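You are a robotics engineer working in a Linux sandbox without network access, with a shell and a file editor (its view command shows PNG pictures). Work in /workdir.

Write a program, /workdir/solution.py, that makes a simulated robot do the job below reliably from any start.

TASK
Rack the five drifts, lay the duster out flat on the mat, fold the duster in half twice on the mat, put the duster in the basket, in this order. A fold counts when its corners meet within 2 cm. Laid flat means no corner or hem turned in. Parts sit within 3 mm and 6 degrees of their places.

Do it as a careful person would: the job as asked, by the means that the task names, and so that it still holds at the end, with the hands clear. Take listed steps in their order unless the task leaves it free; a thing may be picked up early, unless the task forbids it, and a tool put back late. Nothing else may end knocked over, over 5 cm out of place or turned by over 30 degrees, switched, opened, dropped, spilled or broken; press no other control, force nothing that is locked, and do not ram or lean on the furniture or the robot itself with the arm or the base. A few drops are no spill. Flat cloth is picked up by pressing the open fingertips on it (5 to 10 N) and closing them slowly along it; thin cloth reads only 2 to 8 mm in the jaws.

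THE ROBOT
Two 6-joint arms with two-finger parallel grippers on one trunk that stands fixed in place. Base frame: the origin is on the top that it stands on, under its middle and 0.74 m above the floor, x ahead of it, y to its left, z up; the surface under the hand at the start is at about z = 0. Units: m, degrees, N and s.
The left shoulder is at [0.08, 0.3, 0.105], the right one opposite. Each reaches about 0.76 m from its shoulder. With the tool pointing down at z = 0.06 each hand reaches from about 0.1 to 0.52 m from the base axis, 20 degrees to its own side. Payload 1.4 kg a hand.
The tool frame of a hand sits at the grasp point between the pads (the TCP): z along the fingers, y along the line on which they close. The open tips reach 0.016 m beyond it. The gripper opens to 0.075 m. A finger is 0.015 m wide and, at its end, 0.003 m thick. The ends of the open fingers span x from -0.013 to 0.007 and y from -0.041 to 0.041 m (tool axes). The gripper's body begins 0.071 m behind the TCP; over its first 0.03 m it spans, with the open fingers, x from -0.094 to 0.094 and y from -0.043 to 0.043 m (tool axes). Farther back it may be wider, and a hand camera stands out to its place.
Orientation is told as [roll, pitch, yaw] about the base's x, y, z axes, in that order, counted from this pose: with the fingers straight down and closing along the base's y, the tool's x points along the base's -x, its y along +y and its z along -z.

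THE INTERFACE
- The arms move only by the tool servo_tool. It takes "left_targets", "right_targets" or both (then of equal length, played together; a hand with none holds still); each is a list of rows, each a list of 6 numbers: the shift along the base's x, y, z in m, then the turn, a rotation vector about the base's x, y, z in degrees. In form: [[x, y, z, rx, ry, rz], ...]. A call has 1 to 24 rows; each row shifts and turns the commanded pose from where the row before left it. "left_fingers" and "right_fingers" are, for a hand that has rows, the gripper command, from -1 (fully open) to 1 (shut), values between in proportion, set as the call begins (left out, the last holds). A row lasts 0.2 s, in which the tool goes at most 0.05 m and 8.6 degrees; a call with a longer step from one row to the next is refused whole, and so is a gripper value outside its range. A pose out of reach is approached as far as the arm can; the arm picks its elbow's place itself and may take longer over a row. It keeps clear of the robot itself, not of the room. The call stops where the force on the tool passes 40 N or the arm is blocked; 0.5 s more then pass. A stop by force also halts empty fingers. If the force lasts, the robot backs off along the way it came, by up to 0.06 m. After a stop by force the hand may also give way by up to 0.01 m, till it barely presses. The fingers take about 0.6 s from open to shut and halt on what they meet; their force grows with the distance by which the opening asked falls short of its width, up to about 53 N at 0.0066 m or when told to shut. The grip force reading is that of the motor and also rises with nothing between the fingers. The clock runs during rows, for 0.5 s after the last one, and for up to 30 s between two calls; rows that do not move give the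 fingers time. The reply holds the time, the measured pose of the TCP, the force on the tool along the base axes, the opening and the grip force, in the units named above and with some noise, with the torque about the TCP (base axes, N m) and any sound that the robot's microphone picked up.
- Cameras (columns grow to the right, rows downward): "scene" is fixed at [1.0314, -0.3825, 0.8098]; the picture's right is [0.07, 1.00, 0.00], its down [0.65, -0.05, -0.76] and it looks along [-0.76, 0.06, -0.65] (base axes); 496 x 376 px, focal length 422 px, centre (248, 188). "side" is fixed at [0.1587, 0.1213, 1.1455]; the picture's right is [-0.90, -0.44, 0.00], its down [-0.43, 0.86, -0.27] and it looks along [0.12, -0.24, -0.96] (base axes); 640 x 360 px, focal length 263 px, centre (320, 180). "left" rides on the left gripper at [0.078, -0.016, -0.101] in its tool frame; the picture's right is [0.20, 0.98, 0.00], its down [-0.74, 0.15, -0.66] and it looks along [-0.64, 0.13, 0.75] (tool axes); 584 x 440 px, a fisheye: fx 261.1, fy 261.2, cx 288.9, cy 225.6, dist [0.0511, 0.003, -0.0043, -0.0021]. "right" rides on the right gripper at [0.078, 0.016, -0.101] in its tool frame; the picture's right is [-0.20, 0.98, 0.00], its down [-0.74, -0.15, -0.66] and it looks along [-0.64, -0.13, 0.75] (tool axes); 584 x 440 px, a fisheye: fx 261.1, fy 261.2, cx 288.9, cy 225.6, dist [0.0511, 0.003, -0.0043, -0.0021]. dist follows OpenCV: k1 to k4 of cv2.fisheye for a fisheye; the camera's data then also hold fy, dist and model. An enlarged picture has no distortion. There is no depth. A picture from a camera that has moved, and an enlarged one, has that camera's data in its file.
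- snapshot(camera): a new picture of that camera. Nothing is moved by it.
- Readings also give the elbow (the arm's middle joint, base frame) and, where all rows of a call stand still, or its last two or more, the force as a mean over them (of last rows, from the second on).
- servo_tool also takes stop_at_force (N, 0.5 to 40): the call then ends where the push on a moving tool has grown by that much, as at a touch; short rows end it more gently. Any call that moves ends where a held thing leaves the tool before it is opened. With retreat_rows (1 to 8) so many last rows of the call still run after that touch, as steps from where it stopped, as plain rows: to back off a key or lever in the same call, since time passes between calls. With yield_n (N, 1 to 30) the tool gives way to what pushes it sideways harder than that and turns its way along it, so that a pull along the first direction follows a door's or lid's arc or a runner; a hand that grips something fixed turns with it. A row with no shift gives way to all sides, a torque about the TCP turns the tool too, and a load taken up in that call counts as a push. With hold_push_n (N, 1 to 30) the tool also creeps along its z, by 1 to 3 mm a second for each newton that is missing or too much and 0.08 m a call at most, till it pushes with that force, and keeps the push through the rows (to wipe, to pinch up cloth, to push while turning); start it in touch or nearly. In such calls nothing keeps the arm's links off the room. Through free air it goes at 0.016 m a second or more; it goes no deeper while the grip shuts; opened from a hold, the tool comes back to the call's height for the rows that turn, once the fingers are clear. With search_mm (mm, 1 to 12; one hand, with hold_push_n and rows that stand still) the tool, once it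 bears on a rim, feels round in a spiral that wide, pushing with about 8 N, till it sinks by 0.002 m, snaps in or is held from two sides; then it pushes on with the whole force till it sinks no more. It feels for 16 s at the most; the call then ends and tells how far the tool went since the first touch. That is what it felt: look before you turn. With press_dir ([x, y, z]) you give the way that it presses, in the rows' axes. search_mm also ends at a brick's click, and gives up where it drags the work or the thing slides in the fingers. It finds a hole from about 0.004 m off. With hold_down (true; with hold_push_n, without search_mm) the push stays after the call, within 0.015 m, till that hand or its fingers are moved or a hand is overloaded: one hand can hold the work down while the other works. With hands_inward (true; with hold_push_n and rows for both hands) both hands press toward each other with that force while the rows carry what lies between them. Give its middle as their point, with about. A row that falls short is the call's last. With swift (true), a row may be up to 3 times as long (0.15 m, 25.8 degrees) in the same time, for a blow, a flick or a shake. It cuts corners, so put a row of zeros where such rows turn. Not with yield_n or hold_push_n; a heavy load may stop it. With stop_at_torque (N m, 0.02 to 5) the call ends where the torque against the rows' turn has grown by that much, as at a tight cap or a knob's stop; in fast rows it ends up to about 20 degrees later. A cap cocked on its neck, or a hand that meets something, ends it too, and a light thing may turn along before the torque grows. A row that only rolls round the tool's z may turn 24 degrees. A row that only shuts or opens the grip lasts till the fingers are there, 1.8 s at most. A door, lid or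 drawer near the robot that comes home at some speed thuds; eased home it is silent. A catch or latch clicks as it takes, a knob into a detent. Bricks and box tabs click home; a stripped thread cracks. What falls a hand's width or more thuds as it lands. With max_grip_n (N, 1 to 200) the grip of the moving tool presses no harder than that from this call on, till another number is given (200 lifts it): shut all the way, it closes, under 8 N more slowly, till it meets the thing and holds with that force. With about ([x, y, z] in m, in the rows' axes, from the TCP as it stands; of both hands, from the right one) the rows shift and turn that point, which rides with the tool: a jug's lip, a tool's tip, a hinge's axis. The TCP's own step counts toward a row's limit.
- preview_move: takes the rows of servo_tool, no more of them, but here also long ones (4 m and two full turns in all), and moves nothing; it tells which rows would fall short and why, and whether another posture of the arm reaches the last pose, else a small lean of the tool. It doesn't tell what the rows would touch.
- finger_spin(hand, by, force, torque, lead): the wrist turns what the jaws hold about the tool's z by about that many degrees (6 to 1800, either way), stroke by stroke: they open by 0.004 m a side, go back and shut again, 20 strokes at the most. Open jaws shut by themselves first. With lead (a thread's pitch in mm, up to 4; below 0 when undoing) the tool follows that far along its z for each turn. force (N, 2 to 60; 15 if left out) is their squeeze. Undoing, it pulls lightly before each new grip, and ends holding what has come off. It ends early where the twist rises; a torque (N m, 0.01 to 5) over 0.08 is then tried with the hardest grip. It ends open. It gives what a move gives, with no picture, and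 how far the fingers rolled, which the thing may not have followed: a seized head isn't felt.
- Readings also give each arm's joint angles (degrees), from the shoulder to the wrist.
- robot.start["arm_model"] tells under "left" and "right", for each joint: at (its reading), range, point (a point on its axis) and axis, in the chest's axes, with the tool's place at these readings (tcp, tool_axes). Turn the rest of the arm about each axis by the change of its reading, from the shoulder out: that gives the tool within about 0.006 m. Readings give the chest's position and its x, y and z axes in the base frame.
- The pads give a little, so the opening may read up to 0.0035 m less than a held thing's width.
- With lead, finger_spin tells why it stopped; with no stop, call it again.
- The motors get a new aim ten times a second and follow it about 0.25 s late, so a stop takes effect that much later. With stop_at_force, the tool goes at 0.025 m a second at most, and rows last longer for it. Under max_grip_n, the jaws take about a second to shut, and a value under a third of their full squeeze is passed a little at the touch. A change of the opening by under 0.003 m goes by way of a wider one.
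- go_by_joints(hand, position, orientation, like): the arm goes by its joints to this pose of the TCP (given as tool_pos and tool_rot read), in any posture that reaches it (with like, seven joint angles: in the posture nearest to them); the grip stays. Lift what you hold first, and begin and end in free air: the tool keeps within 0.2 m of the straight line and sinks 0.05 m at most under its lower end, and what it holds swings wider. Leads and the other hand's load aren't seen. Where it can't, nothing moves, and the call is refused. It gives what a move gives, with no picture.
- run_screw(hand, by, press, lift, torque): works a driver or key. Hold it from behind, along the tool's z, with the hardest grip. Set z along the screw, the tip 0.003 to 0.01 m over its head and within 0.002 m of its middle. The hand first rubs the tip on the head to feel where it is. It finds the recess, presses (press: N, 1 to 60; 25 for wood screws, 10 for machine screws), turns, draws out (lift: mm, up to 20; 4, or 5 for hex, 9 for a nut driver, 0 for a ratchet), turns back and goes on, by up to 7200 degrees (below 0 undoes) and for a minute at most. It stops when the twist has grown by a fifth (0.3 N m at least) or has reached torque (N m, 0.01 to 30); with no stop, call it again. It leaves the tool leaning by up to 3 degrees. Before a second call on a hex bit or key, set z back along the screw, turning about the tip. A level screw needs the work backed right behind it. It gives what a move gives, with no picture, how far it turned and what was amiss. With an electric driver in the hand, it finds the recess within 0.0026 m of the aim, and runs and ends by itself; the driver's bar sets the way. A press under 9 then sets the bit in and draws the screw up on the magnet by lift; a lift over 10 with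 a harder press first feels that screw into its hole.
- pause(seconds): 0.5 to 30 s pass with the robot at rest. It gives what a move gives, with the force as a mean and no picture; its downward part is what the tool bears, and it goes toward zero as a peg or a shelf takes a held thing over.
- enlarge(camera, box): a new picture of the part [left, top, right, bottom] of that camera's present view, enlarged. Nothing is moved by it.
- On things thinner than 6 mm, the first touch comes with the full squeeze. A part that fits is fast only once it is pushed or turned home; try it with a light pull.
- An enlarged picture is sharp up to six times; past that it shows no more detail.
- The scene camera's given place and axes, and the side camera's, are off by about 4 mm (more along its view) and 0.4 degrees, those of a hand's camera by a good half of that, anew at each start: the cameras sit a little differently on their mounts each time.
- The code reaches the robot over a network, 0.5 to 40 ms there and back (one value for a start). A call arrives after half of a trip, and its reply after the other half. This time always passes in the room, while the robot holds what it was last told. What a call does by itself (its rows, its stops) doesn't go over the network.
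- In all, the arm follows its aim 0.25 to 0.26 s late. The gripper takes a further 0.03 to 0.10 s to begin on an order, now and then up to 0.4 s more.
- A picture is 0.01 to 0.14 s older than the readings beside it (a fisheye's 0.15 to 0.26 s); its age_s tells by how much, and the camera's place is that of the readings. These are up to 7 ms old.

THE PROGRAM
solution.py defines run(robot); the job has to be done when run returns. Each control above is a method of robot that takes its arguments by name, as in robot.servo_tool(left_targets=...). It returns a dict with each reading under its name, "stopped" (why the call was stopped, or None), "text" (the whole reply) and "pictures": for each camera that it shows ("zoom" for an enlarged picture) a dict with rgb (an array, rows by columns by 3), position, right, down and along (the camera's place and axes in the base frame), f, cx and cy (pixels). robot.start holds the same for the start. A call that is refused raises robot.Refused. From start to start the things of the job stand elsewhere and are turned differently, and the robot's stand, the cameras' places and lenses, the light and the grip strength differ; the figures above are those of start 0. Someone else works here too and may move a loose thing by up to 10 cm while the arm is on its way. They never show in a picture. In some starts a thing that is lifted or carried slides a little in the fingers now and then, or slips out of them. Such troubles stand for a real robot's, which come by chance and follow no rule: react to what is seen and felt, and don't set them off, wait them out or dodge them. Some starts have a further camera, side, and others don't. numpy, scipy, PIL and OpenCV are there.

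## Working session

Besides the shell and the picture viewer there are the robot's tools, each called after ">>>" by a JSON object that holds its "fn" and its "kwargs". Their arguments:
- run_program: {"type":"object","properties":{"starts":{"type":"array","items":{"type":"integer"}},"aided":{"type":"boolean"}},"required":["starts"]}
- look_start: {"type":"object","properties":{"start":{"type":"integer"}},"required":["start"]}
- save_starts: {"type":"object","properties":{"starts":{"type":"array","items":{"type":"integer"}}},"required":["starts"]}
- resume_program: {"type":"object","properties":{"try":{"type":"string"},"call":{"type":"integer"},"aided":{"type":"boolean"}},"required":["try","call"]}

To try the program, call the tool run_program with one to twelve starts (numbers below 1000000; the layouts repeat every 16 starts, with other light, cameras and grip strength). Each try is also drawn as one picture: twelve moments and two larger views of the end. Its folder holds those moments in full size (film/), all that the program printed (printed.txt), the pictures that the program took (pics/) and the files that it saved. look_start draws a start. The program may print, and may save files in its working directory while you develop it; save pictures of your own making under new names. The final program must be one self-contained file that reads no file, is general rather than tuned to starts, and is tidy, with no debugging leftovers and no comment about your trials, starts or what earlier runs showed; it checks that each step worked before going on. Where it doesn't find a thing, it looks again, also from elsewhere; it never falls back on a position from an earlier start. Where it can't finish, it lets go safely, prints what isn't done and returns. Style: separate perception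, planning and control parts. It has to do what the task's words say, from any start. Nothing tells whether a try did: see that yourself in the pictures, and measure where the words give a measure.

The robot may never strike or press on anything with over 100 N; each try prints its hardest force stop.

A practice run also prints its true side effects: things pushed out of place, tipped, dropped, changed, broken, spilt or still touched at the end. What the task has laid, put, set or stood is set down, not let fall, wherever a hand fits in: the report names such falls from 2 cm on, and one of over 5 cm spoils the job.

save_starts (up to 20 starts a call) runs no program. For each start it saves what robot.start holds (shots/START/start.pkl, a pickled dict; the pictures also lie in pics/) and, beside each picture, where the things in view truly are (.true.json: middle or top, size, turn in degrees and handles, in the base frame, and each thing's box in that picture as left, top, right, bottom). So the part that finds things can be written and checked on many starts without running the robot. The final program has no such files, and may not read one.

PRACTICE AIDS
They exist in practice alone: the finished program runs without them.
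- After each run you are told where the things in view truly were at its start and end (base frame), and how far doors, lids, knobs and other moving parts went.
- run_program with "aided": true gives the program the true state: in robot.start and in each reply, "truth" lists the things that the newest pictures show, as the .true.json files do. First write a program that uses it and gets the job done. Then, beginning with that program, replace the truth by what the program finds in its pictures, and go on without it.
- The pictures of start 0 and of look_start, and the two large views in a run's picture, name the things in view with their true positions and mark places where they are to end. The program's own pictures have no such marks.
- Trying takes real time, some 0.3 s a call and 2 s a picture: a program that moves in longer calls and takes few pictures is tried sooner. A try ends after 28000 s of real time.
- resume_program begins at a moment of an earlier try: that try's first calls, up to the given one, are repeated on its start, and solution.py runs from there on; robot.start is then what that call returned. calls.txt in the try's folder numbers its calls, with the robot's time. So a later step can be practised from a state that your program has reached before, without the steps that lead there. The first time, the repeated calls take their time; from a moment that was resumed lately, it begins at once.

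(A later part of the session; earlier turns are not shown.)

View /workdir/my/m.png

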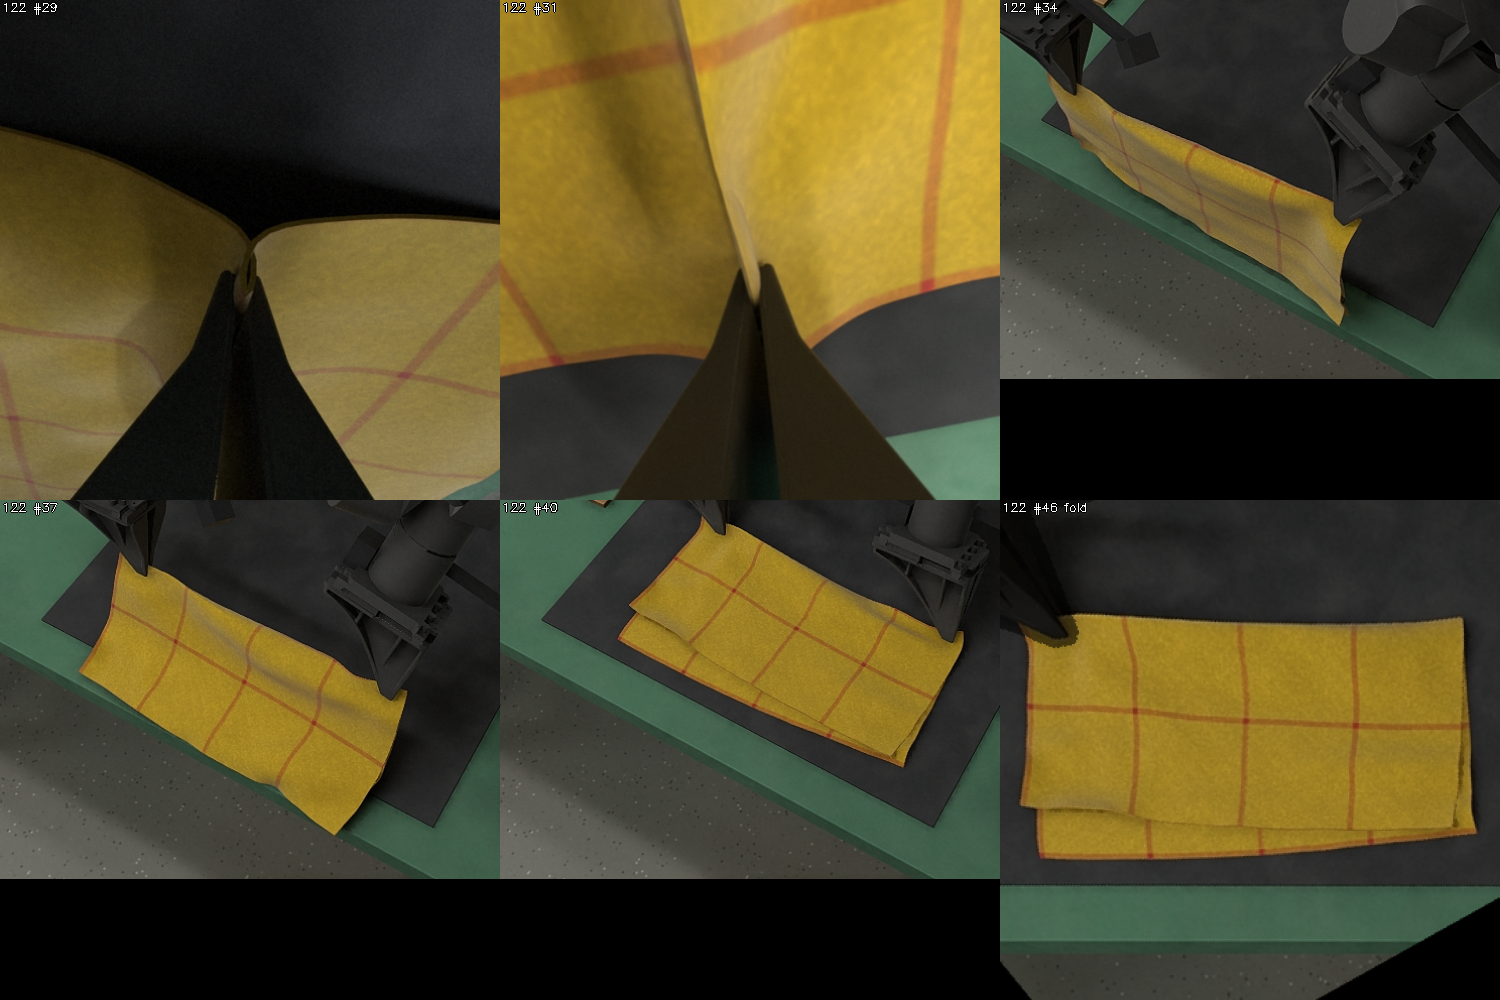

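```bash
cd /workdir && wc -l src/*.py exp/*.py
```

```text
   240 src/10_geometry.py
   154 src/20_views.py
   240 src/30_mat.py
   206 src/40_drifts.py
   214 src/45_duster.py
   136 src/60_paths.py
   105 src/62_drift_plans.py
   275 src/64_cloth_plans.py
   194 src/70_control.py
   162 src/80_racking.py
   274 src/82_duster.py
    21 src/90_run.py
    18 exp/b1.py
    66 exp/c1.py
    79 exp/c2.py
    47 exp/d1.py
    43 exp/devlib.py
    37 exp/e1.py
     5 exp/e10.py
     8 exp/e11.py
    20 exp/e12.py
    22 exp/e2.py
    33 exp/e3.py
    21 exp/e4.py
    33 exp/e5.py
    21 exp/e6.py
    20 exp/e7.py
    22 exp/e8.py
    59 exp/e9.py
     7 exp/f1.py
     9 exp/f2.py
    20 exp/g0.py
     7 exp/g1.py
     1 exp/gg.py
    51 exp/h0.py
     7 exp/h1.py
    14 exp/h2.py
    28 exp/h3.py
    11 exp/h4.py
    39 exp/h5.py
    17 exp/h6.py
    74 exp/k0.py
     9 exp/k1.py
   169 exp/lib0.py
    11 exp/m0.py
     4 exp/m1.py
     7 exp/n1.py
     6 exp/n2.py
     7 exp/n3.py
     8 exp/n4.py
    25 exp/p1.py
     8 exp/p2.py
    13 exp/q1.py
    16 exp/q2.py
    28 exp/r0.py
     1 exp/r1.py
    16 exp/s1.py
    28 exp/s2.py
     4 exp/t1.py
    11 exp/t2.py
    15 exp/t3.py
    38 exp/u1.py
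    11 exp/u2.py
    30 exp/v0.py
     4 exp/v1.py
     4 exp/w0.py
    19 exp/w1.py
    11 exp/w2.py
     9 exp/w3.py
    15 exp/w4.py
     7 exp/w5.py
    14 exp/x1.py
    24 exp/x2.py
    17 exp/x3.py
    16 exp/x4.py
  3665 total
```

```bash
cd /workdir && cat src/82_duster.py src/90_run.py
```

```text
# ======================================================================================
# The job: the duster
# ======================================================================================

PINCH_PUSH = {"hold_push_n": 8, "press_dir": [0, 0, -1]}
PAT_PUSH = {"hold_push_n": 6, "press_dir": [0, 0, -1]}
STROKE_STOOP = {RIGHT: 0.7, LEFT: 1.7}
CARRY = 0.14
MOST_ATTEMPTS, MOST_MOVES, MOST_LAYINGS = 8, 24, 5


class Dusting:
    """Lays the duster flat on the mat, folds it twice and puts it in the basket."""

    def __init__(self, rig, mat, rack):
        self.rig, self.mat, self.rack = rig, mat, rack
        self.random = np.random.default_rng(0)
        self.views, self.basket = [], None
        self.holding, self.history = set(), ["start"]

    def run(self):
        for _ in range(MOST_ATTEMPTS):
            try:
                self.stow(self.fold_again(self.fold(self.flatten())))
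                return
            except Mishap as mishap:
                print(f"The duster: {mishap}.")
                self.free_hands()
        raise GiveUp("the duster would not stay folded")

    # ---------------------------------------------------------------- looking

    def glance(self, level=CLOTH_LEVEL, reach=0.25):
        """The duster's outline as the cameras show it from where they are, or None."""
        middle = at_height(self.mat.frame.centre + [0.04, reach - 0.25], 0.0)
        self.views = [self.rig.look_closer(camera, middle, reach) for camera in self.rig.fixed]
        self.views += [self.rig.look(hand) for hand in HANDS if self.rig.pose(hand).at(TIP)[2] > 0.06]
        return find_duster(self.views, self.mat, self.rack, level)

    def outline(self, level=CLOTH_LEVEL):
        return need(self.glance(level), "it was lost from sight")

    def survey(self, level=CLOTH_LEVEL):
        """Finds the basket and the duster's outline, with both hands out of the way."""
        rig = self.rig
        for left, right, reach in ((lookout(LEFT, self.mat), lookout(RIGHT, self.mat), 0.25),
                                   (overlooking(LEFT, 20), overlooking(RIGHT, 35), 0.42),
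                                   (lookout(LEFT, self.mat), overlooking(RIGHT, -30), 0.42)):
            rig.withdraw({LEFT: left, RIGHT: right})
            outline = self.glance(level, reach)
            self.basket = find_basket(self.views + list(map(rig.look, rig.fixed)), self.mat)
            if self.basket and outline and outline.tips and (reach > 0.25 or self.mat.beyond(outline.middle) < 0):
                return outline
        raise GiveUp("the duster was not found" if self.basket else "the basket was not found")

    def check_unmoved(self, outline):
        view = self.rig.look_closer(next(iter(self.rig.fixed)), at_height(outline.middle, 0.0), 0.28)
        need(not has_moved(self.views[0], view, self.mat), "it is not where it was")

    # ---------------------------------------------------------------- handling

    def holds(self, hand):
        return 0.0004 < self.rig.opening(hand) < 0.02

    def hover_over(self, poses, opening):
        need(self.rig.travel({hand: within_reach(hand, pose.moved(0.045 * UP)) for hand, pose in poses.items()}, opening), "the way was blocked")
        for hand in poses:
            self.rig.look(hand)

    def touch_down(self, poses, opening=None):
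        self.rig.line(shifted(poses, 0.015 * UP), opening=opening)
        self.rig.settle(shifted(poses, 0.013 * UP), within=0.003, tries=2)
        need(self.rig.line(shifted(poses, -0.004 * UP), speed=CREEP, free=False), "the hand did not get down to it")

    def shut_on_cloth(self, hands, shift=(0.0, 0.0)):
        """Presses the open fingertips down and shuts them along the cloth, while the hands shift by this much."""
        self.rig.hold(hands, rows=5, **PINCH_PUSH)
        self.rig.hold(hands, rows=6, opening=0.0, shift=shift, **PINCH_PUSH)
        self.holding.update(hands)
        self.lift(hands, 0.025, opening=0.0)

    def lift(self, hands, height, opening=None):
        goals = {hand: self.rig.pose(hand).moved(height * UP) for hand in hands}
        self.rig.line(goals, opening=opening)
        self.rig.settle(goals, within=0.012, tries=2)

    def centre_on_line(self, poses):
        """Sets the open fingertips down anew until a line of the check runs midway between them."""
        rig = self.rig
        for _ in range(4):
            offsets = {hand: line_offset(rig.look_closer(hand, rig.pose(hand).at(TIP), 0.05), rig.pose(hand)) for hand in poses}
            poses = {hand: pose.moved(offsets[hand] * pose.axes[:, 1]) for hand, pose in poses.items() if abs(offsets[hand]) > 0.002}
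            if not poses:
                return
            self.touch_down(poses)

    def pinch(self, grips, outline, on_line=False):
        """Takes hold of the cloth; a hand that misses tries once more, a little farther in."""
        self.hover_over({hand: grip.pose for hand, grip in grips.items()}, JAW_SPAN)
        self.check_unmoved(outline)
        for deeper in (0.0, 0.007):
            poses = {hand: grip.pose.moved(at_height(deeper * grip.tip.inward, 0.0)) for hand, grip in grips.items()}
            self.touch_down(poses, {hand: grips[hand].opening + deeper for hand in poses})
            if on_line:
                self.centre_on_line(poses)
            self.shut_on_cloth(poses)
            grips = {hand: grip for hand, grip in grips.items() if not self.holds(hand)}
            if not grips:
                return
        raise Mishap("the fingers missed it")

    def carry(self, *stretches):
        for stations in stretches:
            need(self.rig.line(*stations, speed=CARRY, opening=0.0), "the move was cut short")
            need(all(map(self.holds, self.holding)), "it slipped out of the fingers")

    def release(self, hands, opening=0.05):
        """Opens the fingers just above the cloth and draws them back."""
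        rig = self.rig
        poses = {hand: rig.pose(hand) for hand in hands}
        rig.hold(poses, rows=2, opening={hand: min(opening, 0.016 / (abs(pose.axes[2, 1]) + 1e-3)) for hand, pose in poses.items()})
        back = {hand: pose.moved(0.01 * UP - 0.025 * pose.axes[:, 2]) for hand, pose in poses.items()}
        rig.line(back, shifted(back, 0.03 * UP), speed=2 * CREEP)
        self.holding -= set(poses)

    def free_hands(self):
        """Lowers whatever the hands still hold onto the mat and opens them."""
        rig = self.rig
        self.holding = set(filter(self.holds, self.holding))
        tips = {hand: rig.pose(hand).at(TIP) for hand in self.holding}
        if not tips:
            return
        middle = np.mean(list(tips.values()), axis=0)
        if middle[2] > 0.07 or middle[0] > self.mat.table_rim - 0.05:
            for hand in set(HANDS) - self.holding:
                rig.travel({hand: lookout(hand, self.mat)}, opening=JAW_SPAN)
            above = shifted({hand: rig.pose(hand) for hand in tips}, max(0.12 - middle[2], 0.0) * UP)
            rig.line(above, shifted(above, at_height(flat_place(self.mat) + [0.03, 0.03] - middle[:2], 0.0)))
        for z, speed in ((0.05, SLOW), (0.025, CREEP)):
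            rig.line({hand: set_lower(hand, rig.pose(hand), z) for hand in tips}, speed=speed)
        self.release(tips)

    def touch(self, spots):
        poses = pressing({hand: at_height(spot, CLOTH_LEVEL) for hand, spot in spots.items()}, self.rig.poses())
        self.hover_over(poses, 0.01)
        self.touch_down(poses)

    def pat(self, hand, spot):
        """Flattens what a pinch has raised."""
        self.touch({hand: spot})
        self.rig.hold([hand], rows=6, **PAT_PUSH)
        self.lift([hand], 0.05)

    def bear_down(self, paths):
        """Leads the hands along their paths, a little below the height at which their fingertips have come to rest."""
        levels = {hand: self.rig.pose(hand).at(TIP)[2] for hand in paths}
        paths = {hand: [stooping(hand, pose.moved((levels[hand] - pose.at(TIP)[2]) * UP), STROKE_STOOP[hand]) for pose in path]
                 for hand, path in paths.items()}
        need(self.rig.move(paths, 2 * CREEP, free=False, onward=True), "the stroke was cut short")
        return {hand: path[-1] for hand, path in paths.items()}

    def stroke(self, starts, ends):
        """Presses shut fingertips on the cloth and draws it along the mat, each hand from its start to its end.

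        The soft wrists lag behind; they catch up as the fingers are slowly taken off.
        """
        rig = self.rig
        self.touch(starts)
        goals = pressing({hand: rig.pose(hand).at(TIP) + at_height(ends[hand] - starts[hand], 0.0) for hand in starts}, rig.poses())
        paths = steered({hand: [rig.pose(hand)] * 2 + straight(hand, rig.pose(hand), goal, count=9) for hand, goal in goals.items()}, rig.poses())
        for first, last in ((0, 1), (1, 4), (4, 7), (7, 10)):
            told = self.bear_down({hand: path[first:last + 1] for hand, path in paths.items()})
        rig.move({hand: [pose, stooping(hand, pose.moved(0.005 * UP), -2 * STROKE_STOOP[hand])] for hand, pose in told.items()},
                 CREEP / 5, free=False, onward=True)
        self.lift(starts, 0.05)

    def scoop(self, tip, outline):
        """Takes all the layers at a corner: one finger pins them, and the other turns the corner up against it."""
        self.hover_over({RIGHT: scooping(tip)}, JAW_SPAN)
        self.check_unmoved(outline)
        self.touch_down({RIGHT: scooping(tip)}, SCOOP_OPENING)
        self.shut_on_cloth([RIGHT], SCOOP_OPENING / 2 * tip.inward)
        need(self.holds(RIGHT), "the fingers missed its corner")

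    # ---------------------------------------------------------------- the steps

    def let_hang(self):
        """Lets the held hem fall open over the table's rim, provided that enough lies on the table to bear it."""
        self.release([RIGHT])
        self.rig.travel({RIGHT: lookout(RIGHT, self.mat)}, opening=JAW_SPAN)
        outline = self.glance()
        need(outline and outline.area * np.mean(outline.cells[:, 0] < self.mat.table_rim - 0.12) > 0.11, "too little of it lies on the table")
        self.release([LEFT])

    def flatten(self):
        """Moves the duster until it lies flat on the mat. Returns its outline."""
        history, passed_over = self.history, np.full(2, np.inf)
        for _ in range(MOST_MOVES):
            outline = self.survey()
            if is_spread(outline) and self.mat.beyond(outline.rim).max() < 0.016 + 0.007 * history[-3:].count("back"):
                return outline
            try:
                if is_to_be_drawn_back(outline, history, self.mat):
                    history.append("back")
                    self.stroke(*drawing_back(outline, self.mat))
                    continue
                move = (next_laying(outline, history, self.mat)
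                        or drawing_out(tip_to_draw(outline, passed_over, self.mat, self.basket, self.random), self.mat))
                history.append(move.kind)
                passed_over = move.grips[min(move.grips)].spot
                self.pinch(move.grips, outline)
                self.carry(*move.stretches)
                passed_over = self.rig.pose(min(move.grips)).at(TIP)[:2]
                if passed_over[0] > self.mat.table_rim:
                    self.let_hang()
                else:
                    self.release(move.grips)
            except Mishap as mishap:
                print(f"The duster: {mishap}.")
                self.free_hands()
        raise GiveUp("the duster would not lie flat")

    def fold(self, flat):
        """Folds the flat duster in half; the right hand keeps its hold on the crease. Returns the left open corner."""
        move = need(first_fold(flat, self.mat), "its middle was not found")
        self.history.append(move.kind)
        self.pinch(move.grips, flat, on_line=True)
        self.carry(*move.stretches)
        self.release([LEFT])
        self.rig.withdraw({LEFT: lookout(LEFT, self.mat)})
        ends = open_corners(self.outline())
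        need(ends and all(length(shift) < 0.014 for _, shift in ends), "the first fold is not true")
        upper, shift = ends[1]
        return upper.point + shift / 2

    def fold_again(self, corner):
        """Turns the right half over onto the left one, again and again until their corners meet. Returns the outline."""
        self.history.append("second fold")
        aim = corner.copy()
        for rise in [TURNING_OVER] + [RAISING] * (MOST_LAYINGS - 1):
            for stations in second_fold(rise, aim):
                self.carry(stations)
                self.rig.look(RIGHT)
                self.rig.settle(stations[-1], within=0.004, tries=1)
            outline = self.outline(FOLDED_LEVEL)
            miss = overshoot(outline, corner)
            if length(miss) < 0.01 and is_quartered(outline, 45):
                break
            aim -= np.clip(0.55 * miss, -0.025, 0.025)
        self.release([RIGHT], 0.02)
        self.pat(RIGHT, corner - 0.025)
        outline = self.survey(FOLDED_LEVEL)
        need(is_quartered(outline, 45), "the second fold is not true")
        return outline

    def stow(self, quartered):
        """Takes the folded duster by the corner where all its layers are joined, and tows it into the basket."""
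        rig, corner = self.rig, quartered.outermost(225)
        self.scoop(Tip(corner, unit(quartered.middle - corner)), quartered)
        rig.withdraw({LEFT: overlooking(LEFT, 45)})
        self.basket = need(find_basket(list(map(rig.look, (*rig.fixed, LEFT))), self.mat), "the basket was lost from sight")
        stations = stowing(rig.pose(RIGHT).at(TIP)[:2], bearing(corner - quartered.middle), self.basket)
        self.carry(stations)
        held = rig.pose(RIGHT).at(TIP)[:2]
        tail = unit(self.basket.frame.centre - held)
        self.release([RIGHT], 0.025)
        self.pat(RIGHT, held + 0.16 * tail)
        rig.withdraw({RIGHT: lookout(RIGHT, self.mat)})
        views = (rig.look_closer(camera, at_height(self.basket.frame.centre, 0.0), 0.17) for camera in (*rig.fixed, RIGHT))
        outlines = filter(None, (find_duster([view], self.mat, self.rack, FOLDED_LEVEL) for view in views))
        need(any(is_quartered(outline, bearing(tail)) and self.basket.beyond(outline.rim).max() < 0.005 for outline in outlines),
             "it does not lie folded in the basket")


# ======================================================================================
# The job as a whole
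# ======================================================================================


def run(robot):
    rig, steps, undone = Rig(robot), [], ["racking the drifts", "folding the duster and putting it in the basket"]
    try:
        rack = search_for(rig, Rack, FOOT[RIGHT] + [0.18, -0.3], 0.24, (-88, -40, -65))
        steps.append(Racking(rig, rack))
        steps[-1].run()
        undone.pop(0)
        steps.append(Dusting(rig, search_for(rig, Mat, FOOT[RIGHT] + [0.16, 0.05], 0.35, (-47, 0, 30)), rack))
        steps[-1].run()
        print("Done: the drifts are racked and the folded duster lies in the basket.")
    except (GiveUp, Mishap, robot.Refused) as trouble:
        print(f"Not done: {' and '.join(undone)} ({trouble}).")
        for step in steps[-1:]:
            step.free_hands()
```

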